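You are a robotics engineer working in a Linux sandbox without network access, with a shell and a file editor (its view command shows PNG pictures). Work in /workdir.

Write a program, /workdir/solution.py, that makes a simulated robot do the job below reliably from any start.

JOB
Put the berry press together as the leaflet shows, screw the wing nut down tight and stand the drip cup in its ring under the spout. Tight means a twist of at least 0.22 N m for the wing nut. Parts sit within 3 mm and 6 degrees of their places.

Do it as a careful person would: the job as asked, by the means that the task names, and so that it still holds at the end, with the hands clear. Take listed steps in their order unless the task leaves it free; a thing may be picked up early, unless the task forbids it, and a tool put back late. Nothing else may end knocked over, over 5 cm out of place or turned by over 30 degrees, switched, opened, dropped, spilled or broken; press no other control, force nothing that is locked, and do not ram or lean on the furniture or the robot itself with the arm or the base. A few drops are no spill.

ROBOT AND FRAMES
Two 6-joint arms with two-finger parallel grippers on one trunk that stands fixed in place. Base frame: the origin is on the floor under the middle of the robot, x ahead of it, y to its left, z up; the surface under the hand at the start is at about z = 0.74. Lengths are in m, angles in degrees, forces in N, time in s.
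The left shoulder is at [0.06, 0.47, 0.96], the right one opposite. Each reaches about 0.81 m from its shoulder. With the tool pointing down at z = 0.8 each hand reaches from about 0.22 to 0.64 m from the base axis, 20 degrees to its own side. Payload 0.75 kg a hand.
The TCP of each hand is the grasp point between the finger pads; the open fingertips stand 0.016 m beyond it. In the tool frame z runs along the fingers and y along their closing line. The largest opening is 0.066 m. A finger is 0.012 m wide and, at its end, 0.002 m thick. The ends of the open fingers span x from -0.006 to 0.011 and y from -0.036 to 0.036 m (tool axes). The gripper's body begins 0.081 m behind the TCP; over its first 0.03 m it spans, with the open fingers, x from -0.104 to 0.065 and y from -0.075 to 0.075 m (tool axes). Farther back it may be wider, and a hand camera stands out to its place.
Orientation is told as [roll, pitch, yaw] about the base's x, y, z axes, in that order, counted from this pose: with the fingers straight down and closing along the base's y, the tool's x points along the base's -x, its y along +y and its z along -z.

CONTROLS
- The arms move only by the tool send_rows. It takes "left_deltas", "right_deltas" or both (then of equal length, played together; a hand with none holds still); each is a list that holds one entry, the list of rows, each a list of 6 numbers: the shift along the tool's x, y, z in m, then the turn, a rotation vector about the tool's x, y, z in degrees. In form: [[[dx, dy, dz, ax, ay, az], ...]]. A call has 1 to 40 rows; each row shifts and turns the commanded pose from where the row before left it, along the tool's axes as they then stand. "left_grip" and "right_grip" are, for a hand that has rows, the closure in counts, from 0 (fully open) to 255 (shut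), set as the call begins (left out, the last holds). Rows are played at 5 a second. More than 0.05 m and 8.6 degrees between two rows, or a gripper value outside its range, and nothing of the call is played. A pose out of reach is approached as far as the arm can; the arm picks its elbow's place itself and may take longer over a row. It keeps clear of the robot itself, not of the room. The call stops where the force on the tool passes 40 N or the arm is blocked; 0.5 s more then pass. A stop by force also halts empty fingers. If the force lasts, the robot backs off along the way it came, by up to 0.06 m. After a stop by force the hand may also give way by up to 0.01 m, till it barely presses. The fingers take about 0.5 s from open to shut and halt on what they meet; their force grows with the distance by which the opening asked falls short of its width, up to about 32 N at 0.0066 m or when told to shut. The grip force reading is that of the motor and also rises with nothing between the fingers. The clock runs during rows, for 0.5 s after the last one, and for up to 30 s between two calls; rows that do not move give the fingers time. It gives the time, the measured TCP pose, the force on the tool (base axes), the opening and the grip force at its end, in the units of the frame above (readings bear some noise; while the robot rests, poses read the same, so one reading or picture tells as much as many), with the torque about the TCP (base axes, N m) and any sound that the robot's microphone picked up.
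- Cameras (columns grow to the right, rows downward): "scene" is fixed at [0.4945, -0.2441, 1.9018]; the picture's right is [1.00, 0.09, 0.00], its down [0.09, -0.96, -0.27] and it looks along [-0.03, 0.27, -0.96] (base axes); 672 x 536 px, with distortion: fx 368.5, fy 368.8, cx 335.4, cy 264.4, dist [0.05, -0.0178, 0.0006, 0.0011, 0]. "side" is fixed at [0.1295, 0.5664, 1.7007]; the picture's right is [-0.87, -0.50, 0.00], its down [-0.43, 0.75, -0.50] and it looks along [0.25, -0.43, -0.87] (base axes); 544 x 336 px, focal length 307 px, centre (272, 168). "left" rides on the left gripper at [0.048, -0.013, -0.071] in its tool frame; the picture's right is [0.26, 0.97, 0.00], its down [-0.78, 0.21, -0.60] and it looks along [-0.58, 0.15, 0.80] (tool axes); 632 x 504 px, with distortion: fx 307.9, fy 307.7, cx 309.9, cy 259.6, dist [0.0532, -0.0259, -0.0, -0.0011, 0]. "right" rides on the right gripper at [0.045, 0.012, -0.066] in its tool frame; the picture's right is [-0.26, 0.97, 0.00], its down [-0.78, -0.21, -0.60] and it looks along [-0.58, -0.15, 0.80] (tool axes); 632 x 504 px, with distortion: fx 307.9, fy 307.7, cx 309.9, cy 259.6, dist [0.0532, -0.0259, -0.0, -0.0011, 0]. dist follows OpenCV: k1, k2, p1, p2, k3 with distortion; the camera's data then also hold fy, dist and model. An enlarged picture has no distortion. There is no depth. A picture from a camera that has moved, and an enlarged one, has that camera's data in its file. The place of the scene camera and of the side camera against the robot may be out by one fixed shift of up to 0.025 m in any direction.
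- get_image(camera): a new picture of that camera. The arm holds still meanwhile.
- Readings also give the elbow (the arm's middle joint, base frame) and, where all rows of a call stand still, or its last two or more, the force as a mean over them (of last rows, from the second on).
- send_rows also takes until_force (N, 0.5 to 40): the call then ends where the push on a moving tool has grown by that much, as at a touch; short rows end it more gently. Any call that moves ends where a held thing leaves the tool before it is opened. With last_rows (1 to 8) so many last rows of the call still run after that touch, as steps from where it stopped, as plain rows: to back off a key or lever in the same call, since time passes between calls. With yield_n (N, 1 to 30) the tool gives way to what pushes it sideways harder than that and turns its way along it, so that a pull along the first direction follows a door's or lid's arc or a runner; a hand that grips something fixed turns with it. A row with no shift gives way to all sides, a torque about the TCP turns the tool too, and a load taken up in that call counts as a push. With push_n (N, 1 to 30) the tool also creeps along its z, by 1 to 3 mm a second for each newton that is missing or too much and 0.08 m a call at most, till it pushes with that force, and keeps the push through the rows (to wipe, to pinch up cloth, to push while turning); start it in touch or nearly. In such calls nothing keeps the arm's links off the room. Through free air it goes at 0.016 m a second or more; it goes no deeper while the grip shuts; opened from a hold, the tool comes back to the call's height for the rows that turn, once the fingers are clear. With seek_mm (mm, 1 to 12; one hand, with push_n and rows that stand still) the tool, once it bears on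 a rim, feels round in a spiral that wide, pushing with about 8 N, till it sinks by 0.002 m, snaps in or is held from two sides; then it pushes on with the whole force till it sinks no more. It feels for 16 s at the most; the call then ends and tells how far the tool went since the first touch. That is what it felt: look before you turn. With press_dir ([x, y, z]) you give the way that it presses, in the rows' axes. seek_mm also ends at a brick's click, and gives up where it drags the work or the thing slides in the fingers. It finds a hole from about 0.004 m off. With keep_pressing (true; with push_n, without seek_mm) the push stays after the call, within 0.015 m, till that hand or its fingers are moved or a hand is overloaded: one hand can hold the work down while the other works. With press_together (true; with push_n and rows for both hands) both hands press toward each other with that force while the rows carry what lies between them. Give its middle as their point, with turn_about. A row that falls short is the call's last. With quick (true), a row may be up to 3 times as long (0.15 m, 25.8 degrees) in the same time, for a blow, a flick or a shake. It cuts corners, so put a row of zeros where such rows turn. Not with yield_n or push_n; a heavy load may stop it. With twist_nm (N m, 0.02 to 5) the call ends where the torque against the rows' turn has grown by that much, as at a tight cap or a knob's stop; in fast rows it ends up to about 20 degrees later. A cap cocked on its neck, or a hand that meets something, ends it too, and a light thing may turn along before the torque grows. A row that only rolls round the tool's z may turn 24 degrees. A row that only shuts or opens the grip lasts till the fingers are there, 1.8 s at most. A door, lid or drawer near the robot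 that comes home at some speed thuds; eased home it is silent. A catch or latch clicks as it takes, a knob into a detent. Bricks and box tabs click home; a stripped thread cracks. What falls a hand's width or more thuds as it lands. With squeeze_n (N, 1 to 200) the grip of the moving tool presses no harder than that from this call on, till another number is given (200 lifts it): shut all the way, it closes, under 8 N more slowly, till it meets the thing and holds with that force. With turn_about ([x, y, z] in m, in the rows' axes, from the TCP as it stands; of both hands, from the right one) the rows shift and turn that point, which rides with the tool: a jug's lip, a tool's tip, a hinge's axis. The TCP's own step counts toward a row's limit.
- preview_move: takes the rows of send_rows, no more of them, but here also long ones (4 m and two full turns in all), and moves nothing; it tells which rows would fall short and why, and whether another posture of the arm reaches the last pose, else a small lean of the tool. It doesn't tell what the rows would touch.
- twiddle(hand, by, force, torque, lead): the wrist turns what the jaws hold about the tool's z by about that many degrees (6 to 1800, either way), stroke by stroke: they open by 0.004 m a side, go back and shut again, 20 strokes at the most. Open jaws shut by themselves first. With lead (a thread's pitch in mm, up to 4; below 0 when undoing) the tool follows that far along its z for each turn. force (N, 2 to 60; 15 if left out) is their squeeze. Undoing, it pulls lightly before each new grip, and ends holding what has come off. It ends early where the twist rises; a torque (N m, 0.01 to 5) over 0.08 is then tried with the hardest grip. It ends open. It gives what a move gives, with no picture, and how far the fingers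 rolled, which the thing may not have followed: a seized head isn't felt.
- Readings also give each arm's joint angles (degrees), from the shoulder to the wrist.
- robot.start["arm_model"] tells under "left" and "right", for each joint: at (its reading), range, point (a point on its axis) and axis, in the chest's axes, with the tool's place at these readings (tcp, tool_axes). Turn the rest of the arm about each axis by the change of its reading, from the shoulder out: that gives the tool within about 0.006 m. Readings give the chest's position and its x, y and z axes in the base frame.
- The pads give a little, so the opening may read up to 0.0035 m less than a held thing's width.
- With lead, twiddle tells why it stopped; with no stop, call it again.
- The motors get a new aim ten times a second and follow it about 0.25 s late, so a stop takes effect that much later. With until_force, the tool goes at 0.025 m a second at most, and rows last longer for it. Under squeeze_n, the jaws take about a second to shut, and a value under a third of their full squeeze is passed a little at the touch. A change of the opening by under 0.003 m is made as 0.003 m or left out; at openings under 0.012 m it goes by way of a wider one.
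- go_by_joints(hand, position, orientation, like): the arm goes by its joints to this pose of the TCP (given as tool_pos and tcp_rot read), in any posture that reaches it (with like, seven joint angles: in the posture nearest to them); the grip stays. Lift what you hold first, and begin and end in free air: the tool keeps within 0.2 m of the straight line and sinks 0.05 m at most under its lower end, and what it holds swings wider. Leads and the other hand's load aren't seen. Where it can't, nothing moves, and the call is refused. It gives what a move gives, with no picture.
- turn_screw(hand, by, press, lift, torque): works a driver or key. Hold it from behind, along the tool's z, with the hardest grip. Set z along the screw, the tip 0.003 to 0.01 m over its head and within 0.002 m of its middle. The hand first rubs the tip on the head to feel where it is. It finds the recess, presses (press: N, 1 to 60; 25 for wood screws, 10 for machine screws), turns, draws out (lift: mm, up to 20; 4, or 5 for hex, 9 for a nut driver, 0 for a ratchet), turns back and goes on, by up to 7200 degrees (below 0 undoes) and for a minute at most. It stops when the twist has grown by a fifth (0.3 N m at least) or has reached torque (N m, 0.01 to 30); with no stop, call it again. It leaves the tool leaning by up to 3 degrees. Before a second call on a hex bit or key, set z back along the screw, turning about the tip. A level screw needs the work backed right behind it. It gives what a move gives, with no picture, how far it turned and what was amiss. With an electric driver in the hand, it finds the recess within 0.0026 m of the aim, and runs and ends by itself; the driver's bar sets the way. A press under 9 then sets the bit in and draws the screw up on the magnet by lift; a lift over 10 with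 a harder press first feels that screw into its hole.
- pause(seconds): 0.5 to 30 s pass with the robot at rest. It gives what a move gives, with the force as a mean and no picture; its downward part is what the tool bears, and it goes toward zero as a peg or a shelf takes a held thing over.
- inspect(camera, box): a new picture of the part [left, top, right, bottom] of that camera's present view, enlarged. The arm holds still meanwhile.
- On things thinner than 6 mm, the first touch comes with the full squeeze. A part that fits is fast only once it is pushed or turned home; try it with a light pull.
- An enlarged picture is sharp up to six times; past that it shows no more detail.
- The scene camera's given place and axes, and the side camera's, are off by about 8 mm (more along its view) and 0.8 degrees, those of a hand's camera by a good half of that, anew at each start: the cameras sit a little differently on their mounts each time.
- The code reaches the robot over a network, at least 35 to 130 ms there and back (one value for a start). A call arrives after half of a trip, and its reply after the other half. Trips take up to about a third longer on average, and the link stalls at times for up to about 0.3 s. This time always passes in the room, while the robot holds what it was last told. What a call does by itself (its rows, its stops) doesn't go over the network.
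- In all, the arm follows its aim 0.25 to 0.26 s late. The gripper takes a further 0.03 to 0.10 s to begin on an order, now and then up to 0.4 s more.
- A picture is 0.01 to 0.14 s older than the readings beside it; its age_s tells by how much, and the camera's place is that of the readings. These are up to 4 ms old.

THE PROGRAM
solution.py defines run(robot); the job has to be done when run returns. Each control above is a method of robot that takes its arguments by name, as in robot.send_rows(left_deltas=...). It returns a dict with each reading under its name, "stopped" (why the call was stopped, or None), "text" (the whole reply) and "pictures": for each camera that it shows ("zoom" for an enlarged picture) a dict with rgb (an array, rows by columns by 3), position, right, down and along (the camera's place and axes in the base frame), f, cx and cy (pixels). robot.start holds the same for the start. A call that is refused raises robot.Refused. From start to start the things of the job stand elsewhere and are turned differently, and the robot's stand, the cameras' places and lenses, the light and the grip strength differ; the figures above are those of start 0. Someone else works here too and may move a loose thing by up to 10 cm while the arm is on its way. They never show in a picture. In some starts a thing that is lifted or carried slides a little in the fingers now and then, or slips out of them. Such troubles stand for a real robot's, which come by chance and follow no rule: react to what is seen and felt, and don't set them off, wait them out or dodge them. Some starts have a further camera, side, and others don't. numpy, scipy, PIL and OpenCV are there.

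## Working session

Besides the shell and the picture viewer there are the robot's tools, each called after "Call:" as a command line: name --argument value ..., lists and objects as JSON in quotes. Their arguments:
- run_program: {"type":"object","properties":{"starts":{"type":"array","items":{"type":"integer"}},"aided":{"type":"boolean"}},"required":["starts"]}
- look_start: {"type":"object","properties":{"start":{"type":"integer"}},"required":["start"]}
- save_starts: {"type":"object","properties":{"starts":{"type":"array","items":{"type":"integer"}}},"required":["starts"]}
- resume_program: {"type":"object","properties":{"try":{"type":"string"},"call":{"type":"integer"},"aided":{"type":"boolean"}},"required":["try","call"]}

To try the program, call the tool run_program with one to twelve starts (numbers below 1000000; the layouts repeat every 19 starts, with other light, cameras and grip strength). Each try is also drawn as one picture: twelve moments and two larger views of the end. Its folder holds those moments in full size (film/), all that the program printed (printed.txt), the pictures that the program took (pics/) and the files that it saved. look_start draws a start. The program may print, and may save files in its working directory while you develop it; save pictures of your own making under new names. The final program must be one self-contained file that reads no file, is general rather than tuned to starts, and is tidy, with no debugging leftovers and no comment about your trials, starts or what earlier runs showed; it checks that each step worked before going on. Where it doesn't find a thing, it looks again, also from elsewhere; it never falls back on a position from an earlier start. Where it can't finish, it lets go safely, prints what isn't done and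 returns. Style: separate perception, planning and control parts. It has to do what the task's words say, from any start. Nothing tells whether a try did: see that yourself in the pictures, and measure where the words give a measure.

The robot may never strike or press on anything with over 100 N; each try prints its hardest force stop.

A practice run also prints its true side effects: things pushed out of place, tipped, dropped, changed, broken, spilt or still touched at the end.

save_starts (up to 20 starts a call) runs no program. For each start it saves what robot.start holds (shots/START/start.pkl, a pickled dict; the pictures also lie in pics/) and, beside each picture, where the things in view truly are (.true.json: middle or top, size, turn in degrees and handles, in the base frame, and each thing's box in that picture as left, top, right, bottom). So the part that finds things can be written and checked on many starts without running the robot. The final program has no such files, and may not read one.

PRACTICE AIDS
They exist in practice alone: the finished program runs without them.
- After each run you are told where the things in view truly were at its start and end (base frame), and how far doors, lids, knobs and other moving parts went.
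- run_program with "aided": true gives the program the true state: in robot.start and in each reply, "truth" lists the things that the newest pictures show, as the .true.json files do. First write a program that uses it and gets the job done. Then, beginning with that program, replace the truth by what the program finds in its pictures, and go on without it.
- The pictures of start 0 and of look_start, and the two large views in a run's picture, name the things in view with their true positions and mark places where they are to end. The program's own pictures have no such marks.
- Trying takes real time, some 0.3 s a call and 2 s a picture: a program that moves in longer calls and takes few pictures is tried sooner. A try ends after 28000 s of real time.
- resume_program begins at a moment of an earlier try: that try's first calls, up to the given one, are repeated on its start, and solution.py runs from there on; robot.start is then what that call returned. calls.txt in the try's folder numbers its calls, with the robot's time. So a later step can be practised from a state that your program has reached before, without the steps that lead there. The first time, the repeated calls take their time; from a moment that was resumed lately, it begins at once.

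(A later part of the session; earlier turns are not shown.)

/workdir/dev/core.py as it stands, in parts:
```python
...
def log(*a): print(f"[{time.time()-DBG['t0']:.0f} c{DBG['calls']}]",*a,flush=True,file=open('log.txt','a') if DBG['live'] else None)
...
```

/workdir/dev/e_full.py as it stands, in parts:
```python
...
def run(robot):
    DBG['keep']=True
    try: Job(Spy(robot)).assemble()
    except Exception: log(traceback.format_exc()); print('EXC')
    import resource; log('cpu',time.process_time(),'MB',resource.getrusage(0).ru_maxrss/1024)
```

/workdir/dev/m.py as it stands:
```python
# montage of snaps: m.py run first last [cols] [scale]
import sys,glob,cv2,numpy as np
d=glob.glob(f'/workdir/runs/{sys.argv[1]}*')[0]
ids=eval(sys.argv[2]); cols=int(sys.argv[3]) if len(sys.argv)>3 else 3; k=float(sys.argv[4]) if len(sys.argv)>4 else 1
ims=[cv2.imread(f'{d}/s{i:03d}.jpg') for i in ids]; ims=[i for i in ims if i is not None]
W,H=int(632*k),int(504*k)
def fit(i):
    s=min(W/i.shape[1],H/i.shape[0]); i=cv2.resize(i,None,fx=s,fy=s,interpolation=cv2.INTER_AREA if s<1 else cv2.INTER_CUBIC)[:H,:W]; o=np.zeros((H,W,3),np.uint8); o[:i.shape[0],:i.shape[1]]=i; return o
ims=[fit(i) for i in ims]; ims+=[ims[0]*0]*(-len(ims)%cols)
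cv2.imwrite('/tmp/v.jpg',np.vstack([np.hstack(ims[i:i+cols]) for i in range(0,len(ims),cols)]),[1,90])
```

Call:
run_program --starts '[28,22,19,21]'

```text
start 28: the program ran to its end; ended at 1640 s after 898 calls; force stops 0; side effects: none; picture: runs/027_start28/film.png
truly, at the start (base frame, m): sieve disc middle [0.38, -0.346, 0.759], turned 119.0 degrees; basket stave middle [0.283, -0.006, 0.779], turned -168.0 degrees; basket stave middle [0.292, 0.201, 0.787], turned 88.0 degrees; basket stave middle [0.512, 0.31, 0.787], turned 101.0 degrees; basket stave middle [0.292, 0.109, 0.787], turned 102.0 degrees; basket stave middle [0.352, 0.163, 0.787], turned -90.0 degrees; basket stave middle [0.45, 0.273, 0.787], turned -149.0 degrees; basket stave middle [0.389, 0.379, 0.779], turned 169.0 degrees; basket stave middle [0.317, 0.405, 0.779], turned -3.0 degrees; steel hoop middle [0.521, 0.142, 0.761], turned 175.0 degrees; press plate middle [0.501, -0.607, 0.77], turned -13.0 degrees; spacer block middle [0.622, -0.216, 0.745], turned 62.0 degrees; spacer block middle [0.592, -0.36, 0.753], turned 96.0 degrees; thrust washer middle [0.458, -0.51, 0.76], turned -90.0 degrees; drip cup middle [0.305, -0.611, 0.757], turned 165.0 degrees; wing nut middle [0.497, -0.319, 0.76], turned 92.0 degrees
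truly, at the end (base frame, m): sieve disc middle [0.437, -0.081, 0.825], turned -32.0 degrees; basket stave middle [0.477, -0.119, 0.853], turned 135.0 degrees; basket stave middle [0.399, -0.119, 0.853], turned -135.0 degrees; basket stave middle [0.492, -0.08, 0.853], turned 180.0 degrees; basket stave middle [0.438, -0.025, 0.853], turned 90.0 degrees; basket stave middle [0.477, -0.041, 0.853], turned 45.0 degrees; basket stave middle [0.383, -0.08, 0.853], turned 0.0 degrees; basket stave middle [0.438, -0.134, 0.853], turned -90.0 degrees; basket stave middle [0.399, -0.041, 0.853], turned 135.0 degrees; steel hoop middle [0.439, -0.081, 0.881], turned 91.0 degrees; press plate middle [0.438, -0.08, 0.866], turned -118.0 degrees; spacer block middle [0.438, -0.081, 0.912], turned 107.0 degrees; spacer block middle [0.438, -0.08, 0.901], turned 157.0 degrees; thrust washer middle [0.438, -0.081, 0.922], turned 166.0 degrees; drip cup middle [0.436, -0.213, 0.775], turned 120.0 degrees; wing nut middle [0.438, -0.08, 0.938], turned -147.0 degrees
  return um.subtract(
thrust washer: no thrust washer is to be seen
thrust washer: no thrust washer is to be seen
thrust washer: no thrust washer is to be seen
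thrust washer: no thrust washer is to be seen
thrust washer: no thrust washer is to be seen
thrust washer: no thrust washer is to be seen
thrust washer: no thrust washer is to be seen

start 22: the program ran to its end; ended at 786 s after 384 calls; force stops 0; side effects: none; picture: runs/027_start22/film.png
truly, at the start (base frame, m): sieve disc middle [0.298, -0.174, 0.759], turned 177.0 degrees; basket stave middle [0.414, 0.173, 0.767], turned 90.0 degrees; basket stave middle [0.287, 0.567, 0.779], turned -4.0 degrees; basket stave middle [0.38, 0.335, 0.787], turned -84.0 degrees; basket stave middle [0.474, 0.309, 0.787], turned -2.0 degrees; basket stave middle [0.412, 0.271, 0.787], turned 76.0 degrees; basket stave middle [0.537, 0.186, 0.779], turned -82.0 degrees; basket stave middle [0.328, 0.535, 0.779], turned -95.0 degrees; basket stave middle [0.422, 0.2, 0.767], turned -90.0 degrees; steel hoop middle [0.471, 0.477, 0.758], turned -161.0 degrees; press plate middle [0.323, -0.424, 0.775], turned -5.0 degrees; spacer block middle [0.689, -0.28, 0.745], turned 84.0 degrees; spacer block middle [0.518, -0.299, 0.753], turned 156.0 degrees; thrust washer middle [0.408, -0.36, 0.76], turned -90.0 degrees; drip cup middle [0.498, -0.48, 0.757], turned -118.0 degrees; wing nut middle [0.511, -0.153, 0.76], turned -4.0 degrees
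truly, at the end (base frame, m): sieve disc middle [0.387, 0.069, 0.825], turned -17.0 degrees; basket stave middle [0.435, 0.328, 0.764], turned 180.0 degrees; basket stave middle [0.443, 0.07, 0.853], turned 0.0 degrees; basket stave middle [0.333, 0.07, 0.853], turned -180.0 degrees; basket stave middle [0.388, 0.015, 0.853], turned 90.0 degrees; basket stave middle [0.427, 0.031, 0.853], turned 135.0 degrees; basket stave middle [0.349, 0.109, 0.853], turned 135.0 degrees; basket stave middle [0.427, 0.108, 0.853], turned 45.0 degrees; basket stave middle [0.388, 0.125, 0.853], turned -90.0 degrees; steel hoop middle [0.471, 0.477, 0.758], turned -161.0 degrees; press plate middle [0.323, -0.424, 0.775], turned -5.0 degrees; spacer block middle [0.689, -0.28, 0.745], turned 84.0 degrees; spacer block middle [0.518, -0.299, 0.753], turned 156.0 degrees; thrust washer middle [0.408, -0.36, 0.76], turned -90.0 degrees; drip cup middle [0.498, -0.48, 0.757], turned -118.0 degrees; wing nut middle [0.511, -0.153, 0.76], turned -4.0 degrees
stave 3: the stave is not where it was
stave 8: the fingers did not close on the stave
stave 8: the stave is not where it was
EXC

start 19: the program ran to its end; ended at 1220 s after 755 calls; force stops 0; side effects: none; picture: runs/027_start19/film.png
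truly, at the start (base frame, m): sieve disc middle [0.364, -0.259, 0.759], turned -87.0 degrees; basket stave middle [0.495, 0.483, 0.779], turned 95.0 degrees; basket stave middle [0.304, 0.435, 0.787], turned 130.0 degrees; basket stave middle [0.443, 0.488, 0.779], turned -163.0 degrees; basket stave middle [0.264, 0.124, 0.747], turned -60.0 degrees; basket stave middle [0.289, 0.254, 0.787], turned -168.0 degrees; basket stave middle [0.577, 0.146, 0.779], turned -1.0 degrees; basket stave middle [0.475, 0.157, 0.779], turned 58.0 degrees; basket stave middle [0.433, 0.202, 0.787], turned 66.0 degrees; steel hoop middle [0.481, 0.342, 0.761], turned -77.0 degrees; press plate middle [0.371, -0.382, 0.778], turned -87.0 degrees; spacer block middle [0.597, -0.09, 0.745], turned 79.0 degrees; spacer block middle [0.63, -0.207, 0.752], turned -165.0 degrees; thrust washer middle [0.482, -0.401, 0.76], turned -87.0 degrees; drip cup middle [0.392, -0.511, 0.757], turned -129.0 degrees; wing nut middle [0.521, -0.326, 0.76], turned -168.0 degrees
truly, at the end (base frame, m): sieve disc middle [0.438, 0.02, 0.825], turned 79.0 degrees; basket stave middle [0.493, 0.02, 0.853], turned -180.0 degrees; basket stave middle [0.477, 0.059, 0.853], turned -135.0 degrees; basket stave middle [0.399, -0.019, 0.853], turned -135.0 degrees; basket stave middle [0.383, 0.02, 0.853], turned -180.0 degrees; basket stave middle [0.438, -0.035, 0.853], turned 90.0 degrees; basket stave middle [0.399, 0.059, 0.853], turned -45.0 degrees; basket stave middle [0.438, 0.075, 0.853], turned 90.0 degrees; basket stave middle [0.477, -0.019, 0.853], turned 135.0 degrees; steel hoop middle [0.439, 0.02, 0.881], turned 89.0 degrees; press plate middle [0.438, 0.021, 0.866], turned 133.0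 degrees; spacer block middle [0.438, 0.02, 0.901], turned 90.0 degrees; spacer block middle [0.699, -0.15, 0.745], turned -163.0 degrees; thrust washer middle [0.482, -0.401, 0.76], turned -87.0 degrees; drip cup middle [0.392, -0.511, 0.757], turned -129.0 degrees; wing nut middle [0.521, -0.326, 0.76], turned -168.0 degrees
stave 5: the left arm cannot reach
lower spacer block: the spacer block is not where it was
lower spacer block: the right arm did not get there
lower spacer block: the right arm did not get there
upper spacer block: no spacer block can be brought to its place
upper spacer block: no spacer block can be brought to its place
upper spacer block: no spacer block can be brought to its place
upper spacer block: no spacer block can be brought to its place
upper spacer block: no spacer block can be brought to its place
upper spacer block: no spacer block can be brought to its place
upper spacer block: no spacer block can be brought to its place
upper spacer block: no spacer block can be brought to its place
upper spacer block: no spacer block can be brought to its place
upper spacer block: no spacer block can be brought to its place
upper spacer block: no spacer block can be brought to its place
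upper spacer block: no spacer block can be brought to its place
EXC

start 21: the program ran to its end; ended at 216 s after 100 calls; force stops 0; side effects: bp sieve is still touched; picture: runs/027_start21/film.png
truly, at the start (base frame, m): sieve disc middle [0.33, -0.148, 0.759], turned -92.0 degrees; basket stave middle [0.462, 0.609, 0.779], turned -143.0 degrees; basket stave middle [0.344, 0.504, 0.787], turned 2.0 degrees; basket stave middle [0.354, 0.425, 0.787], turned -7.0 degrees; basket stave middle [0.394, 0.239, 0.77], turned -8.0 degrees; basket stave middle [0.364, 0.563, 0.779], turned -119.0 degrees; basket stave middle [0.634, 0.23, 0.779], turned -85.0 degrees; basket stave middle [0.297, 0.235, 0.779], turned -88.0 degrees; basket stave middle [0.649, 0.046, 0.779], turned -96.0 degrees; steel hoop middle [0.488, 0.405, 0.765], turned 84.0 degrees; press plate middle [0.325, -0.271, 0.778], turned -92.0 degrees; spacer block middle [0.497, -0.235, 0.753], turned -103.0 degrees; spacer block middle [0.403, -0.392, 0.745], turned -46.0 degrees; thrust washer middle [0.434, -0.3, 0.76], turned -92.0 degrees; drip cup middle [0.603, -0.26, 0.762], turned -85.0 degrees; wing nut middle [0.604, -0.123, 0.758], turned -31.0 degrees
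truly, at the end (base frame, m): sieve disc middle [0.435, 0.115, 0.972], turned -156.0 degrees; basket stave middle [0.462, 0.609, 0.779], turned -143.0 degrees; basket stave middle [0.344, 0.504, 0.787], turned 2.0 degrees; basket stave middle [0.354, 0.425, 0.787], turned -7.0 degrees; basket stave middle [0.394, 0.239, 0.769], turned -8.0 degrees; basket stave middle [0.364, 0.563, 0.779], turned -119.0 degrees; basket stave middle [0.634, 0.23, 0.779], turned -85.0 degrees; basket stave middle [0.297, 0.235, 0.779], turned -88.0 degrees; basket stave middle [0.649, 0.046, 0.779], turned -96.0 degrees; steel hoop middle [0.488, 0.405, 0.765], turned 84.0 degrees; press plate middle [0.325, -0.271, 0.778], turned -92.0 degrees; spacer block middle [0.497, -0.235, 0.753], turned -103.0 degrees; spacer block middle [0.403, -0.392, 0.745], turned -46.0 degrees; thrust washer middle [0.434, -0.3, 0.76], turned -92.0 degrees; drip cup middle [0.603, -0.26, 0.762], turned -85.0 degrees; wing nut middle [0.604, -0.123, 0.758], turned -31.0 degrees
sieve disc: the sieve disc does not go all the way down
sieve disc: the sieve disc does not go all the way down
EXC
```

```bash
cd /workdir; cat > dev/lg.sh <<'EOF'
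# lg.sh run from to : log lines between calls
awk -v a=${2:-0} -v b=${3:-99999} '{c=$2; gsub(/[c\]]/,"",c); if ($1 !~ /^\[[0-9]/) c=last; last=c; if (c+0>=a && c+0<=b) print}' /workdir/runs/$1*/log.txt | grep -vE "${4:-creep}" | sed -e 's/^\[[0-9]* /[/' -e 's/ None$//' | cut -c1-${W:-190}
EOF
tail -qn1 runs/027_*/log.txt; bash dev/lg.sh 027_start21 30 999 'creep|lower' | tail -60
```

```text
[1033 c755] cpu 236.779538321 MB 534.640625
[179 c100] cpu 31.013493022 MB 312.70703125
[621 c384] cpu 152.731349976 MB 516.8125
[1270 c898] cpu 156.996246908 MB 419.4140625
[c31] see sieve disc 0.91 0.89 [4.0, -1.6, 6.9]mm [-0.3, -0.1, 0.0]deg
[c31] chain at[34,-14]:l 0.8 w26z15 t-30 o48 > sieve:l 0.5 w26z15 t-30 o41
[c34] see sieve disc 0.88 0.89 [0.2, -0.3, 0.3]mm [0.0, 0.1, 0.1]deg
[c37] at part [1.4, -0.7, -0.3]
[c39] closed [24.5, 26.0]
[c43] held 0 0.84 0.86 [-0.4, -0.0, 0.3]mm [-0.2, -0.2, 0.1]deg [0.04, 0.05, 0.05]
[c43] press 0.73 0.03 [0.2, -1.7, -0.4]mm [-0.3, -0.0, -0.3]deg [0.65, 1.13, 1.32]
[c43] slip [0.1, 0.6, 0.2]mm [0.2, 0.4, -0.0]deg
[c46] held 0 0.88 0.87 [-0.0, -0.0, 0.0]mm [-0.0, 0.0, 0.0]deg [0.04, 0.05, 0.05]
[c46] press 0.83 0.03 [1.0, -1.9, -2.0]mm [-0.3, -0.0, -0.5]deg [0.3, 0.93, 0.62]
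[c49] try 0 [0.9, 0.1, 133.9]mm [0.0, -0.2, 0.1]deg
[c52] in 0 [0.4, 0.7, 121.5]mm [-0.3, 0.2, 0.3]deg
[c64] down [0.8, 0.8, 4.7]mm [-0.6, 0.1, 0.7]deg
[c65] TROUBLE the sieve disc does not go all the way down
[c68] held 0 0.84 0.85 [0.1, -0.1, -0.1]mm [0.2, 0.5, -0.1]deg [0.04, 0.05, 0.05]
[c68] press 0.9 0.03 [1.0, -2.1, -2.3]mm [-0.3, 0.0, -0.4]deg [0.33, 0.96, 0.69]
[c68] slip [-0.0, -0.0, -0.1]mm [-0.5, -0.2, 0.0]deg
[c71] held 0 0.85 0.88 [-0.0, 0.0, 0.0]mm [-0.0, 0.0, 0.0]deg [0.03, 0.05, 0.05]
[c71] press 0.83 0.03 [1.1, -2.3, -2.1]mm [-0.3, 0.0, -0.5]deg [0.3, 0.93, 0.63]
[c74] try 0 [0.5, 0.8, 134.0]mm [-0.1, -0.2, 0.2]deg
[c78] try 1 [0.8, 0.2, 134.6]mm [0.0, -0.2, 0.2]deg
[c83] try 2 [0.8, 0.3, 134.4]mm [-0.2, 0.2, 0.3]deg
[c87] in 2 [0.1, 1.0, 118.2]mm [-0.2, 0.2, -0.1]deg
[c99] down [0.5, 1.7, 4.8]mm [-0.8, -0.1, 0.4]deg
[c100] TROUBLE the sieve disc does not go all the way down
[c100] Traceback (most recent call last):
  File "solution.py", line 2401, in run
    try: Job(Spy(robot)).assemble()
         ~~~~~~~~~~~~~~~~~~~~~~~~^^
  File "solution.py", line 2319, in assemble
    self.fulfil(goal)
    ~~~~~~~~~~~^^^^^^
  File "solution.py", line 2283, in fulfil
    put = self.planner.plan_held(self.active, goal, direct=troubles % 2)
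  File "solution.py", line 1702, in plan_held
    chain, _ = cheapest_chain([self.puts([goal], items, [arm.name], grasp).as_puts()] * direct)
               ~~~~~~~~~~~~~~^^^^^^^^^^^^^^^^^^^^^^^^^^^^^^^^^^^^^^^^^^^^^^^^^^^^^^^^^^^^^^^^^^
  File "solution.py", line 1571, in cheapest_chain
    nodes, best = 1 + max(links.max() for _, *both in layers for links in both), (None, NEVER)
                      ~~~^^^^^^^^^^^^^^^^^^^^^^^^^^^^^^^^^^^^^^^^^^^^^^^^^^^^^^
ValueError: max() iterable argument is empty

[c100] cpu 31.013493022 MB 312.70703125
```

```bash
cd /workdir; grep -E 'friction|draw| nut |follow' runs/027_start28/log.txt | sed -e 's/^\[[0-9]* /[/' | cut -c1-150 | tail -75
```

```text
[c674] follow 0.71 [0.1, -0.3, 0.0]mm [-0.0, 0.0, 0.1]deg
[c687] follow 0.71 [0.1, -0.3, 0.0]mm [-0.0, 0.0, 0.1]deg
[c700] follow 0.71 [0.1, -0.3, 0.0]mm [-0.0, 0.0, 0.1]deg
[c713] follow 0.72 [0.1, -0.3, 0.0]mm [-0.0, 0.0, 0.1]deg
[c744] ===== wing nut at[50,-32]:r 0.0 w32z15 t10 o54 > wing :r 0.1 w32z15 t10 o47
[c746] see wing nut 0.77 0.95 [-1.3, 1.0, 2.2]mm [-0.1, 0.7, 0.2]deg
[c749] see wing nut 0.66 0.92 [0.2, 0.0, -0.2]mm [0.0, -0.3, -0.1]deg
[c780] friction [[11.6, 11.8, 2.5], [-9.8, -10.3, -3.3], [-9.6, -11.2, -4.1], [11.3, 12.7, 3.2], [10.2, 12.6, 3.2]]
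[c781] nut 0.8 0.73 [-2.0, 0.9, 195.7]mm [-0.3, 0.7, 150.2]deg 59.4 [0.17, 0.16, 0.23] None
[c786] nut 0.79 0.86 [-1.1, 0.5, 196.1]mm [0.4, -0.5, 24.3]deg -65.9 [0.08, 0.15, 0.12] None
[c788] nut 0.81 0.86 [-1.3, 0.8, 194.1]mm [0.2, -0.5, 24.2]deg -65.9 [0.07, 0.15, 0.11] None
[c790] nut 0.8 0.86 [-0.7, 0.7, 192.1]mm [0.4, -0.4, 24.6]deg -65.6 [0.08, 0.14, 0.11] None
[c792] nut 0.79 0.86 [-0.7, 0.6, 190.0]mm [0.3, -0.5, 24.7]deg -65.5 [0.08, 0.15, 0.12] None
[c794] nut 0.73 0.89 [-0.8, 0.5, 188.2]mm [0.4, -0.3, 57.3]deg -32.7 [0.06, 0.1, 0.08] None
[c794]   draw 5 0 [32.9, 12.6] twist -0.07 [9.6, 10.3, 1.8] [-3.0, 4.9, 0.5]
[c795]   draw -10 14 [37.4, 11.4] twist -0.06 [11.4, 10.9, 1.8] [-1.1, 1.5, -0.3]
[c796]   draw -17 21 [36.0, 11.3] twist -0.03 [11.2, 11.5, 1.1] [-1.7, 3.7, -0.7]
[c797]   draw -31 35 [39.7, 11.3] twist -0.16 [9.8, 8.5, -0.4] [0.1, 0.4, -1.0]
[c798]   draw -39 44 [38.7, 12.0] twist -0.08 [11.0, 9.8, 0.2] [0.7, 0.8, -0.6]
[c799]   draw -50 55 [38.0, 12.5] twist -0.06 [10.7, 10.2, 1.2] [0.4, 0.4, 0.1]
[c800]   draw -59 65 [37.4, 12.8] twist -0.1 [10.1, 8.7, 1.1] [0.8, 0.8, 0.7]
[c801]   draw -69 76 [36.6, 12.7] twist -0.12 [9.0, 8.1, -0.3] [0.3, 1.3, 1.3]
[c802]   draw -79 86 [37.1, 12.0] twist -0.08 [9.6, 7.7, 1.2] [0.8, 1.2, 1.1]
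[c803]   draw -88 94 [38.2, 11.5] twist -0.07 [9.1, 8.9, 0.8] [1.7, 0.1, 0.9]
[c804]   draw -97 104 [38.5, 11.5] twist -0.03 [9.6, 8.8, 0.0] [2.0, -0.8, 0.9]
[c805]   draw -107 115 [38.6, 11.5] twist -0.01 [9.1, 8.2, 1.9] [1.4, -1.4, 0.9]
[c806]   draw -115 123 [38.7, 10.8] twist 0.05 [9.6, 7.4, -0.4] [2.5, -2.9, 0.3]
[c807]   draw -126 135 [38.0, 11.3] twist 0.02 [7.3, 6.8, 0.3] [2.0, -2.7, 0.5]
[c808]   draw -132 142 [37.6, 11.2] twist 0.05 [7.9, 6.8, -0.9] [3.6, -4.2, 0.5]
[c809]   draw -142 152 [37.6, 11.5] twist 0.0 [-3.2, -5.8, -0.3] [3.5, -4.5, 0.7]
[c810]   draw -152 162 [37.4, 11.1] twist -0.03 [-5.4, -7.4, -1.1] [3.6, -4.7, 0.5]
[c811]   draw -161 171 [36.8, 10.8] twist -0.06 [-5.8, -7.6, -2.0] [4.3, -5.3, 0.2]
[c812]   draw -173 184 [38.6, 10.5] twist -0.1 [-6.1, -7.6, -1.5] [2.5, -4.1, -0.3]
[c813]   draw 178 194 [37.1, 10.4] twist -0.08 [-6.1, -8.8, -2.0] [3.2, -4.3, -0.6]
[c814]   draw 166 206 [40.4, 10.3] twist -0.06 [-7.5, -9.7, -2.3] [0.2, -2.6, -1.0]
[c815]   draw 157 216 [39.1, 10.1] twist -0.09 [-7.9, -8.9, -1.8] [-0.3, -3.0, -1.4]
[c816]   draw 146 228 [38.8, 10.8] twist -0.13 [-7.3, -8.4, -2.1] [-0.2, -1.6, -1.2]
[c817]   draw 136 239 [39.1, 11.2] twist -0.06 [-8.3, -10.0, -2.0] [-0.9, -0.7, -0.7]
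[c818]   draw 127 249 [38.7, 11.0] twist -0.09 [-7.9, -9.4, -2.0] [-1.8, -0.6, -0.6]
[c819]   draw 115 261 [38.0, 10.8] twist -0.08 [-7.9, -9.7, -2.6] [-0.6, 0.0, -0.6]
[c820]   draw 105 271 [37.9, 10.5] twist -0.03 [-8.6, -11.6, -0.9] [-0.9, 0.3, -0.8]
[c821]   draw 97 280 [38.1, 10.0] twist -0.06 [-8.3, -8.6, -2.2] [-1.9, 0.8, -1.3]
[c822]   draw 87 290 [37.8, 10.4] twist -0.02 [-9.2, -10.0, -2.7] [-2.4, 1.0, -1.1]
[c823]   draw 77 301 [38.2, 10.3] twist -0.02 [-8.9, -9.7, -0.6] [-2.0, 1.7, -1.2]
[c824]   draw 70 308 [37.8, 10.4] twist 0.01 [-9.5, -9.7, -1.8] [-3.6, 2.4, -1.1]
[c825]   draw 65 313 [38.3, 10.8] twist 0.05 [-9.6, -7.6, -1.6] [-6.4, 4.9, -0.6]
[c826]   draw 55 324 [38.3, 10.9] twist 0.06 [-11.1, -10.2, -2.6] [-6.0, 5.2, -0.2]
[c827]   draw 46 334 [37.7, 10.8] twist 0.02 [-8.6, -6.4, 0.2] [-6.3, 5.5, -0.0]
[c828]   draw 39 341 [38.1, 10.9] twist 0.02 [8.8, 11.8, 2.4] [-6.8, 7.4, 0.4]
[c829]   draw 23 358 [39.1, 10.8] twist -0.12 [7.7, 8.0, 0.4] [-3.8, 4.6, 0.7]
[c830]   draw 17 364 [37.9, 10.8] twist -0.01 [10.2, 12.3, 1.2] [-4.7, 7.3, 1.1]
[c831]   draw 1 381 [39.8, 9.3] twist -0.08 [9.7, 10.6, 1.1] [-2.2, 2.9, -0.1]
[c832]   draw -7 390 [38.0, 9.0] twist -0.06 [11.2, 11.1, 2.2] [-2.4, 4.3, -0.7]
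[c833]   draw -17 400 [37.4, 9.4] twist -0.02 [10.5, 12.2, 0.6] [-2.6, 4.2, -0.8]
[c834]   draw -28 411 [38.3, 10.2] twist -0.09 [9.9, 10.3, 1.0] [-1.9, 3.4, -0.3]
[c835]   draw -39 423 [41.3, 10.2] twist -0.1 [10.7, 9.7, -0.6] [0.4, 0.4, -0.2]
[c836]   draw -48 433 [39.6, 10.4] twist -0.24 [7.6, 7.2, -0.8] [0.9, 0.4, 0.1]
[c837]   draw -59 445 [38.4, 10.8] twist -0.05 [11.3, 9.3, 1.1] [0.5, 0.2, 0.7]
[c838]   draw -69 456 [36.9, 11.1] twist -0.06 [10.2, 9.9, 0.8] [0.0, 0.8, 1.4]
[c839]   draw -79 466 [38.3, 10.6] twist -0.08 [9.6, 7.7, 0.4] [0.4, -0.4, 1.4]
[c840]   draw -87 475 [39.1, 10.4] twist 0.0 [11.0, 8.5, 1.5] [1.6, -1.8, 1.5]
[c841]   draw -95 483 [39.3, 10.8] twist -0.03 [9.6, 7.6, 1.0] [2.9, -3.1, 2.1]
[c842]   draw -101 489 [39.0, 11.1] twist 0.04 [11.0, 8.4, 0.4] [5.3, -4.4, 2.8]
[c843]   draw -106 496 [39.2, 11.1] twist 0.03 [9.8, 6.9, 1.0] [7.5, -6.4, 3.4]
[c844]   draw -109 499 [39.3, 11.3] twist 0.11 [11.5, 6.1, 1.6] [11.3, -9.2, 4.2]
[c845]   draw -114 504 [39.8, 11.3] twist 0.13 [11.8, 6.7, 1.2] [13.7, -12.2, 4.8]
[c846]   draw -117 507 [39.5, 11.4] twist 0.25 [13.0, 3.1, 2.4] [17.3, -15.5, 5.5]
[c847]   draw -119 509 [39.2, 11.3] twist 0.23 [10.2, -0.4, 1.7] [20.5, -18.8, 6.1]
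[c848]   draw -121 512 [38.7, 11.3] twist 0.25 [10.8, 0.3, 3.9] [23.4, -21.6, 6.8]
[c849]   draw -124 515 [38.6, 11.3] twist 0.28 [9.4, -2.5, 1.4] [26.3, -24.8, 7.4]
[c850]   draw -126 517 [38.2, 11.3] twist 0.31 [3.3, -11.6, 10.7] [30.0, -28.3, 8.1]
[c851]   draw -127 519 [37.8, 11.1] twist 0.36 [0.6, -16.2, 11.5] [33.6, -31.7, 8.6]
[c852]   draw -130 521 [37.4, 11.0] twist 0.42 [-4.7, -23.3, 10.2] [37.1, -35.1, 9.0]
[c855] nut 0.78 0.54 [0.2, -0.4, 187.5]mm [-0.1, 0.4, 121.9]deg 31.5 [0.21, 0.2, 0.26] None
[c869] follow 0.72 [0.1, -0.3, 0.0]mm [-0.0, 0.0, 0.0]deg
```

```bash
cd /workdir; grep -E '=====|TROUBLE|STOP|anew|DOUBT|chain' runs/027_start22/log.txt | sed -e 's/^\[[0-9]* /[/'| cut -c1-230 | tail -22; bash dev/lg.sh 027_start22 330 999 'creep|lower|=====|chain' | tail -36
```

```text
[c109] chain at[40,27]:l 0.1 w14z52 t15 o36 > S2:l 1.2 w14z52 t15 o29
[c136] ===== stave 7 at[37,34]:l 0.1 w14z52 t15 o36 > S7:l 0.1 w14z52 t15 o29
[c138] chain at[37,33]:l 0.1 w14z52 t15 o36 > S7:l 0.1 w14z52 t15 o29
[c165] ===== stave 1 at[47,31]:l 0.1 w14z52 t15 o36 > S1:l 0.1 w14z52 t15 o29
[c167] chain at[47,31]:l 0.1 w14z52 t15 o36 > S1:l 0.1 w14z52 t15 o29
[c205] ===== stave 6 at[53,19]:l 0.3 w14z52 t15 o36 > S6:l 0.1 w14z52 t15 o29
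[c207] chain at[53,19]:l 0.6 w14z52 t15 sk-13 o42 > S6:l 0.1 w14z52 t15 o29
[c235] ===== stave 3 at[28,57]:l 0.1 w14z52 t15 o36 > S3:l 0.1 w14z52 t15 o29
[c237] chain at[27,56]:l 0.1 w14z52 t15 o36 > S3:l 0.1 w14z52 t15 o29
[c240] TROUBLE the stave is not where it was
[c259] ===== stave 3 at[28,57]:l 0.1 w14z52 t15 o36 > S3:l 0.1 w14z52 t15 o29
[c261] chain at[28,56]:l 0.1 w14z52 t15 o36 > S3:l 0.1 w14z52 t15 o29
[c294] ===== stave 5 at[41,20]:l 0.5 w32z50 t2 o54 > S5:l 2.5 w32z50 t60 o41
[c296] chain at[41,20]:l 0.5 w32z50 t5 o54 > S5:l 2.5 w32z50 t60 o41
[c328] ===== stave 8 at[31,16]:l 3.4 w32z32 t-35 sk-13 o60 > lie[43,39]:l 1.6 w32z32 t-38 o47 > lie[43,39]:l 1.5 w32z50 t-38 o47 > spot[39,34]:l 1.3 w32z50 t53 o47 > spot[39,34]:l 0.1 w14z52 t15 o29 > S8:l 0.1 w14z52 t15 o29
[c330] chain at[31,16]:l 3.9 w32z32 t-31 sk-13 o53 > lie[40,37]:l 1.2 w32z32 t-23 o47 > lie[40,37]:l 1.5 w32z50 t-38 o47 > S8:l 3.4 w32z50 t53 o41 up
[c340] TROUBLE the fingers did not close on the stave
[c359] ===== stave 8 at[40,19]:l 0.7 w32z32 t8 o54 > S8:l 3.4 w32z32 t53 o41 up
[c361] chain at[40,19]:l 1.4 w32z50 t25 o54 > lie[41,36]:l 0.5 w32z50 t-8 o47 > lie[41,36]:l 2.1 w32z50 t-53 o47 > S8:l 2.3 w32z50 t38 o41
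[c381] ===== stave 8 at[43,33]:l 2.0 w32z32 t-52 o54 > S8:l 2.3 w32z32 t38 o41
[c383] TROUBLE the stave is not where it was
[c384] STOP time_s: 786.3
  File "solution.py", line 2285, in fulfil
    take, put = self.approach(goal)[:2]
                ~~~~~~~~~~~~~^^^^^^
  File "solution.py", line 2103, in approach
    self.eyes.see_part(arm, part, neighbours=True)
    ~~~~~~~~~~~~~~~~~~^^^^^^^^^^^^^^^^^^^^^^^^^^^^
  File "solution.py", line 1307, in see_part
    raise Lost(f"the {part.kind.name} is not where it was")
<run_path>.Lost: the stave is not where it was

During handling of the above exception, another exception occurred:

Traceback (most recent call last):
  File "solution.py", line 2401, in run
    try: Job(Spy(robot)).assemble()
         ~~~~~~~~~~~~~~~~~~~~~~~~^^
  File "solution.py", line 2319, in assemble
    self.fulfil(goal)
    ~~~~~~~~~~~^^^^^^
  File "solution.py", line 2292, in fulfil
    self.recover()
    ~~~~~~~~~~~~^^
  File "solution.py", line 2304, in recover
    arm.through([backed(arm.pose, 30 * MM)], free=False)
    ~~~~~~~~~~~^^^^^^^^^^^^^^^^^^^^^^^^^^^^^^^^^^^^^^^^^
  File "solution.py", line 1970, in through
    self.follow(path[1:], stride, free, rest)
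    ~~~~~~~~~~~^^^^^^^^^^^^^^^^^^^^^^^^^^^^^^
  File "solution.py", line 1928, in follow
    self._send(self._within_limits(commands), rest)
    ~~~~~~~~~~^^^^^^^^^^^^^^^^^^^^^^^^^^^^^^^^^^^^^
  File "solution.py", line 1897, in _send
    raise Trouble(f"the {self.name} arm stopped: {reply['stopped'] or 'out of reach'}")
<run_path>.Trouble: the left arm stopped: out of reach

[c384] cpu 152.731349976 MB 516.8125
```

```bash
cd /workdir; grep -hE ' down ' runs/027_*/log.txt runs/024*/log.txt | awk '{print $6}' | tr -d ']m' | sort -n | tr '\n' ' '; echo; grep -hE ' in [0-9]' runs/027_*/log.txt | awk '{print $4}' | sort -n | uniq -c | tr '\n' ' '; echo;  grep -hE ' seated [0-9]' runs/027_*/log.txt | awk '{print $4}' | sort -n | tr '\n' ' '; echo; grep -E 'TROUBLE|STOP|anew|DOUBT' -B3 runs/027_start19/log.txt | grep -v creep | sed -e 's/^\[[0-9]* /[/'| cut -c1-200 | head -42
```

```text
-2.8 -2.1 -0.7 -0.5 -0.4 -0.4 -0.3 -0.1 -0.1 -0.0 -0.0 -0.0 0.1 0.2 0.3 0.3 0.3 0.4 0.4 0.4 0.4 0.4 0.5 0.5 0.5 0.5 0.6 0.6 0.7 0.7 0.7 0.8 0.8 0.8 0.9 0.9 0.9 0.9 1.0 1.1 1.1 1.3 1.3 1.3 1.6 1.7 1.7 2.3 2.4 2.5 4.7 4.8 
     29 0       6 1       2 2       1 15 
0.5 0.61 0.62 0.68 0.7 0.72 0.72 0.72 0.74 0.77 0.77 0.77 0.81 0.81 0.81 0.82 0.82 0.83 0.83 0.84 0.84 0.85 0.85 0.87 0.87 0.88 0.89 0.89 0.9 0.9 0.91 0.92 0.93 0.97 0.98 0.99 
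[c289] see stave 0.92 0.99 [0.7, 0.6, -1.0]mm [0.3, -0.2, -1.0]deg
[c289] chain at[48,16]:l 0.7 w14z52 t15 sk-13 o42 > S5:l 0.1 w14z52 t15 o29
[c290] TROUBLE the left arm cannot reach
--
[c418] held 1 0.85 0.83 [-3.3, 0.2, 6.1]mm [-0.1, 1.9, -0.1]deg [0.06, 0.07, 0.13]
[c418] press 0.76 0.14 [2.0, -0.4, 0.3]mm [-0.1, -0.5, -0.3]deg [0.18, 0.46, 0.52]
[c418] slip [-0.2, 2.3, 6.3]mm [-1.8, 0.2, 0.6]deg
[c418] anew press:r 0.7 w34z56 t28 o49
--
[c450] chain at[64,-21]:r 0.2 w50z10 t22 o66 > lower:r 0.3 w50z10 t35 o65
[c453] see spacer block 0.02 0.99 [0.3, -0.1, 0.1]mm [0.1, -0.0, -0.1]deg
[c453] TROUBLE the spacer block is not where it was
[c472] follow 0.75 [0.1, 0.0, -0.0]mm [0.0, 0.0, -0.1]deg
[c472] ===== lower spacer block at[60,-9]:r 0.3 w50z10 t31 o66 > lower:r 0.3 w50z10 t30 o65
[c473] TROUBLE the right arm did not get there
[c476] anchor [5.9, 2.0, 4.1]mm [-1.0, 1.3, 0.4]deg [-0.1, -0.3, -4.7]mm [0.4, 0.5, 0.0]deg
[c493] follow 0.74 [0.1, 0.0, -0.0]mm [0.0, 0.0, -0.1]deg
[c493] ===== lower spacer block at[60,-9]:r 0.3 w50z10 t31 o66 > lower:r 0.3 w50z10 t30 o65
[c494] TROUBLE the right arm did not get there
--
[c548] press 0.73 0.24 [1.9, -0.4, -0.4]mm [-0.2, -0.4, -0.3]deg [0.14, 0.2, 0.28]
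[c548] seated 0.81 0.81 0.76 [-0.2, -0.2, 0.5]mm [0.6, -0.2, 0.0]deg
[c548] TROUBLE no spacer block can be brought to its place
[c568] follow 0.76 [0.1, 0.1, -0.0]mm [0.0, 0.0, -0.1]deg
[c568] TROUBLE no spacer block can be brought to its place
[c585] follow 0.76 [0.1, 0.0, -0.0]mm [0.0, 0.0, -0.1]deg
[c585] TROUBLE no spacer block can be brought to its place
[c602] follow 0.76 [0.1, 0.0, -0.0]mm [0.0, 0.0, -0.1]deg
[c602] TROUBLE no spacer block can be brought to its place
[c619] follow 0.76 [0.1, 0.0, -0.0]mm [0.0, 0.0, -0.1]deg
[c619] TROUBLE no spacer block can be brought to its place
[c636] follow 0.75 [0.2, 0.1, -0.0]mm [0.0, 0.0, -0.1]deg
[c636] TROUBLE no spacer block can be brought to its place
[c653] follow 0.75 [0.1, 0.0, -0.0]mm [0.0, 0.0, -0.1]deg
[c653] TROUBLE no spacer block can be brought to its place
[c670] follow 0.74 [0.1, 0.0, -0.0]mm [0.0, 0.0, -0.1]deg
[c670] TROUBLE no spacer block can be brought to its place
[c687] follow 0.75 [0.1, 0.0, -0.0]mm [0.0, 0.0, -0.1]deg
[c687] TROUBLE no spacer block can be brought to its place
[c704] follow 0.76 [0.1, 0.1, -0.0]mm [0.0, 0.0, -0.1]deg
[c704] TROUBLE no spacer block can be brought to its place
[c721] follow 0.76 [0.1, 0.0, -0.0]mm [0.0, 0.0, -0.1]deg
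```

```bash
cd /workdir; bash dev/lg.sh 027_start22 328 384 'creep|lower|=====|chain|File|~~|^ ' | head -40; cat > dev/sn.py <<'EOF'
# sn.py run from to [cols] [scale]: montage of the snaps between two calls (numbers read from log order)
import sys,glob,os,subprocess
d=glob.glob(f'/workdir/runs/{sys.argv[1]}*')[0]; a,b=int(sys.argv[2]),int(sys.argv[3])
ks=sorted((os.path.getmtime(f),int(os.path.basename(f)[1:5])) for f in glob.glob(d+'/k0*.pkl'))
t0=min(t for t,c in ks if c>=a)-0.2; t1=min([t for t,c in ks if c>b]+[1e18])-0.2
ids=[int(os.path.basename(f)[1:4]) for f in sorted(glob.glob(d+'/s*.jpg')) if t0<=os.path.getmtime(f)<t1]
print(ids); subprocess.run(['python3','/workdir/dev/m.py',sys.argv[1],str(ids)]+sys.argv[4:])
EOF
python3 dev/sn.py 027_start22 328 384 4 0.62
```

```text
[c328] press 0.66 0.32 [-1.2, -1.5, 1.4]mm [0.1, 0.1, 0.3]deg [0.17, 0.31, 0.18]
[c328] seated 0.89 0.9 0.72 [0.2, 0.4, 1.0]mm [-0.0, -0.0, -0.0]deg
[c330] see stave 0.54 0.7 [-1.9, 3.7, -5.0]mm [-1.1, -10.9, -2.9]deg
[c333] see stave 0.51 0.98 [-6.2, -1.5, -1.9]mm [1.4, 0.2, -0.1]deg
[c336] at part [-1.1, -0.8, -2.2]
[c338] closed [0.0, 32.0]
[c340] TROUBLE the fingers did not close on the stave
[c359] follow 0.78 [-0.1, -0.2, -0.0]mm [0.0, 0.0, -0.0]deg
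[c361] see stave 0.97 0.69 [-0.8, -0.4, -2.9]mm [12.1, 2.6, 3.4]deg
[c364] see stave 0.96 0.75 [-0.4, -0.6, 5.2]mm [6.7, 1.0, 0.3]deg
[c367] at part [-0.1, 0.8, -0.6]
[c369] closed [30.9, 32.0]
[c373] held 0 0.58 0.58 [-0.8, -0.2, -0.3]mm [-0.5, -0.4, 0.2]deg [0.21, 0.11, 0.26]
[c373] slip [-0.4, 0.1, 2.4]mm [0.1, 0.8, 0.5]deg
[c376] held 0 0.58 0.57 [0.0, 0.0, -0.0]mm [-0.1, 0.0, -0.0]deg [0.21, 0.11, 0.27]
[c378] down [11.5, -1.1, 0.8]mm [0.2, 0.4, 0.2]deg
[c383] see stave 0.59 0.81 [-4.6, -21.4, -24.2]mm [-27.5, -29.9, 15.5]deg
[c383] TROUBLE the stave is not where it was
[c384] STOP time_s: 786.3
left_tool_pos: [0.482, 0.2572, 0.8363]
left_tcp_rot: [-3.3, -48.2, 121.2]
left_contact_force: [-30.7, 24.0, 2.7]
left_wrist_torque: [-1.28, -1.48, -0.86]
left_width: 0.047
left_gripper_force: 0.1
left_joint angles: [35.3, 69.5, 0.0, 28.3, -25.1, 124.3, 148.7]
left_elbow: [0.3059, 0.2958, 1.0092]
left hand out of reach, approached as far as the arm can: row 8 (row 8: joint 2, 5 at its
[c384] Traceback (most recent call last):
<run_path>.Lost: the stave is not where it was

During handling of the above exception, another exception occurred:

Traceback (most recent call last):
<run_path>.Trouble: the left arm stopped: out of reach

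[c384] cpu 152.731349976 MB 516.8125
[51, 52, 53, 54, 55, 56, 57, 58]
```

View /tmp/v.jpg

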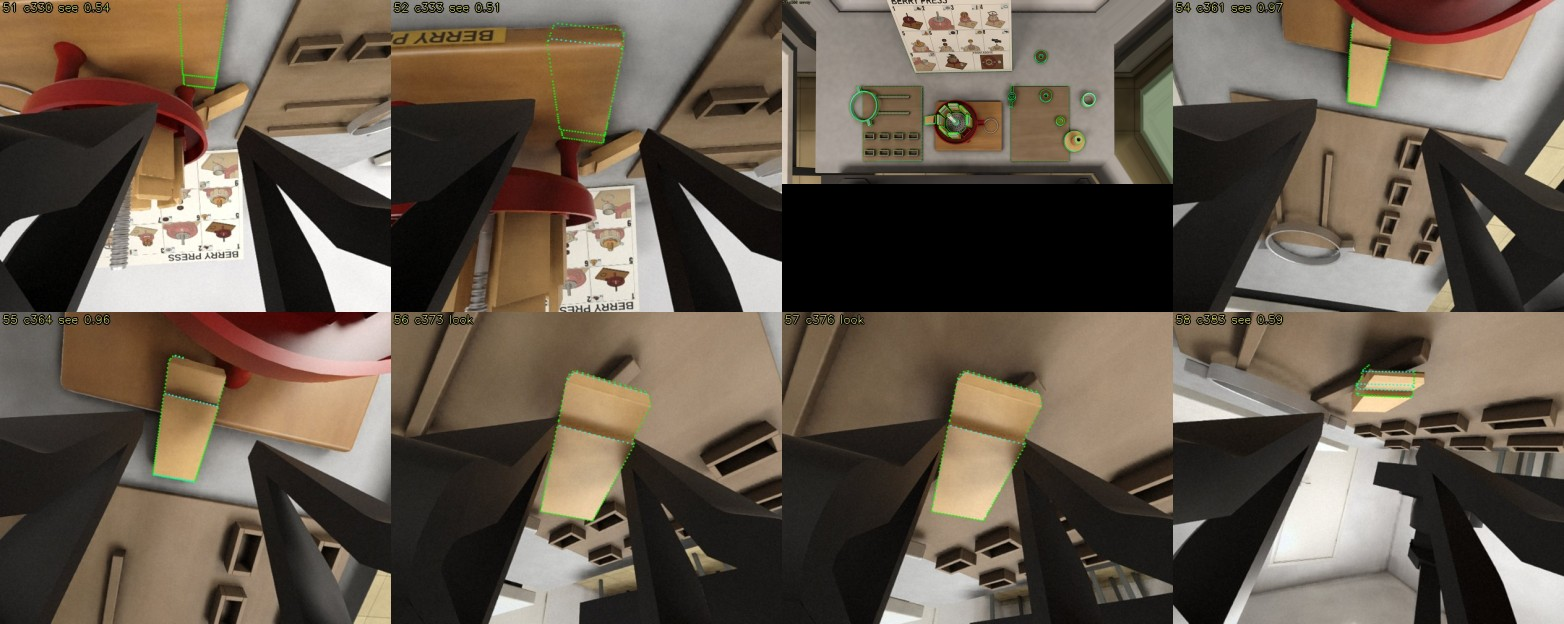

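```bash
cd /workdir; bash dev/lg.sh 027_start19 470 535 'creep|lower|File|~~|^ ' | head -30; sed -n '470,480p;492,498p' runs/027_start19/calls.txt | tr '\n' ';'; ls runs/027_start19/ck* | tail -5; ls runs/027_start19/film; bash dev/lg.sh 027_start28 600 745 'creep|lower|File|~~|^ |press 0|held' | head -24; ls runs/027_start28/pics | wc -l
```

```text
[c472] follow 0.75 [0.1, 0.0, -0.0]mm [0.0, 0.0, -0.1]deg
[c473] TROUBLE the right arm did not get there
[c476] anchor [5.9, 2.0, 4.1]mm [-1.0, 1.3, 0.4]deg [-0.1, -0.3, -4.7]mm [0.4, 0.5, 0.0]deg
[c493] follow 0.74 [0.1, 0.0, -0.0]mm [0.0, 0.0, -0.1]deg
[c494] TROUBLE the right arm did not get there
[c497] anchor [2.6, 1.8, 4.9]mm [-0.9, 1.0, 0.5]deg [0.1, -0.5, -4.4]mm [0.5, 0.6, 0.1]deg
[c514] follow 0.74 [0.1, 0.0, -0.0]mm [0.0, 0.0, -0.1]deg
[c516] see spacer block 0.82 1.0 [1.2, -1.3, -0.4]mm [-2.0, -0.5, -0.0]deg
[c519] see spacer block 0.82 1.0 [-0.7, -0.4, 0.5]mm [-0.4, 0.2, 0.0]deg
[c522] at part [-0.5, -0.2, 0.6]
[c524] closed [48.6, 50.0]
[c530] held 0 0.76 0.79 [-0.9, 0.1, -0.5]mm [-0.5, 0.8, -0.3]deg [0.06, 0.07, 0.14]
[c530] press 0.73 0.24 [2.2, -0.6, -0.6]mm [-0.3, -0.5, -0.3]deg [0.15, 0.23, 0.24]
[c530] slip [-0.0, 1.3, -1.0]mm [-0.9, 0.6, -0.1]deg
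[c533] held 0 0.77 0.79 [0.0, -0.0, -0.0]mm [-0.1, 0.5, -0.0]deg [0.07, 0.07, 0.14]
[c533] press 0.71 0.22 [1.9, -0.7, -0.4]mm [-0.3, -0.6, -0.3]deg [0.14, 0.23, 0.26]
470 972.9 s inspect;471 972.9 s inspect;472 973.0 s inspect;473 986.8 s send_rows;474 988.8 s send_rows;475 995.8 s send_rows;476 996.7 s go_by_joints;477 996.8 s get_image;478 996.9 s inspect;479 997.0 s inspect;480 997.1 s inspect;492 998.4 s inspect;493 998.5 s inspect;494 1012.3 s send_rows;495 1014.3 s send_rows;496 1021.3 s send_rows;497 1022.2 s go_by_joints;498 1022.3 s get_image;runs/027_start19/ck0327_stave_5.pkl
runs/027_start19/ck0358_stave_7.pkl
runs/027_start19/ck0388_hoop.pkl
runs/027_start19/ck0426_press_plate.pkl
runs/027_start19/ck0533_lower_spacer_block.pkl
00_0s.png
01_76s.png
02_136s.png
03_230s.png
04_374s.png
05_584s.png
06_773s.png
07_971s.png
08_1114s.png
09_1149s.png
10_1188s.png
11_1220s.png
[c602] slip [-0.1, -1.1, -1.4]mm [0.0, 0.0, 0.1]deg
[c608] try 0 [1.1, 0.7, 40.0]mm [-0.1, -0.3, 0.3]deg
[c611] in 0 [1.4, 1.3, 30.5]mm [0.6, -0.2, 0.0]deg
[c616] down [1.4, 1.4, 0.4]mm [0.7, -0.4, -0.1]deg
[c620] seated 0.87 0.87 0.77 [0.7, -0.5, 0.4]mm [0.2, 0.1, 0.0]deg
[c620] TROUBLE no thrust washer is to be seen
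[c635] follow 0.71 [0.1, -0.3, 0.0]mm [-0.0, 0.0, 0.1]deg
[c635] TROUBLE no thrust washer is to be seen
[c648] follow 0.71 [0.1, -0.3, 0.0]mm [-0.0, 0.0, 0.1]deg
[c648] TROUBLE no thrust washer is to be seen
[c661] follow 0.71 [0.1, -0.3, 0.0]mm [-0.0, 0.0, 0.1]deg
[c661] TROUBLE no thrust washer is to be seen
[c674] follow 0.71 [0.1, -0.3, 0.0]mm [-0.0, 0.0, 0.1]deg
[c674] TROUBLE no thrust washer is to be seen
[c687] follow 0.71 [0.1, -0.3, 0.0]mm [-0.0, 0.0, 0.1]deg
[c687] TROUBLE no thrust washer is to be seen
[c700] follow 0.71 [0.1, -0.3, 0.0]mm [-0.0, 0.0, 0.1]deg
[c700] TROUBLE no thrust washer is to be seen
[c713] follow 0.72 [0.1, -0.3, 0.0]mm [-0.0, 0.0, 0.1]deg
[c713] ===== thrust washer at[46,-51]:r 0.0 w36z9 t10 o58 > thrus:r 0.0 w36z9 t10 o51
[c715] see thrust washer 0.87 1.0 [-1.7, 1.2, 1.8]mm [-0.6, -0.2, 0.0]deg
[c715] chain at[46,-51]:r 0.0 w36z9 t10 o58 > thrus:r 0.0 w36z9 t10 o51
[c718] see thrust washer 0.68 1.0 [0.5, -0.1, -0.9]mm [0.4, -0.1, -0.0]deg
[c721] at part [-0.1, 1.5, 1.4]
456
```

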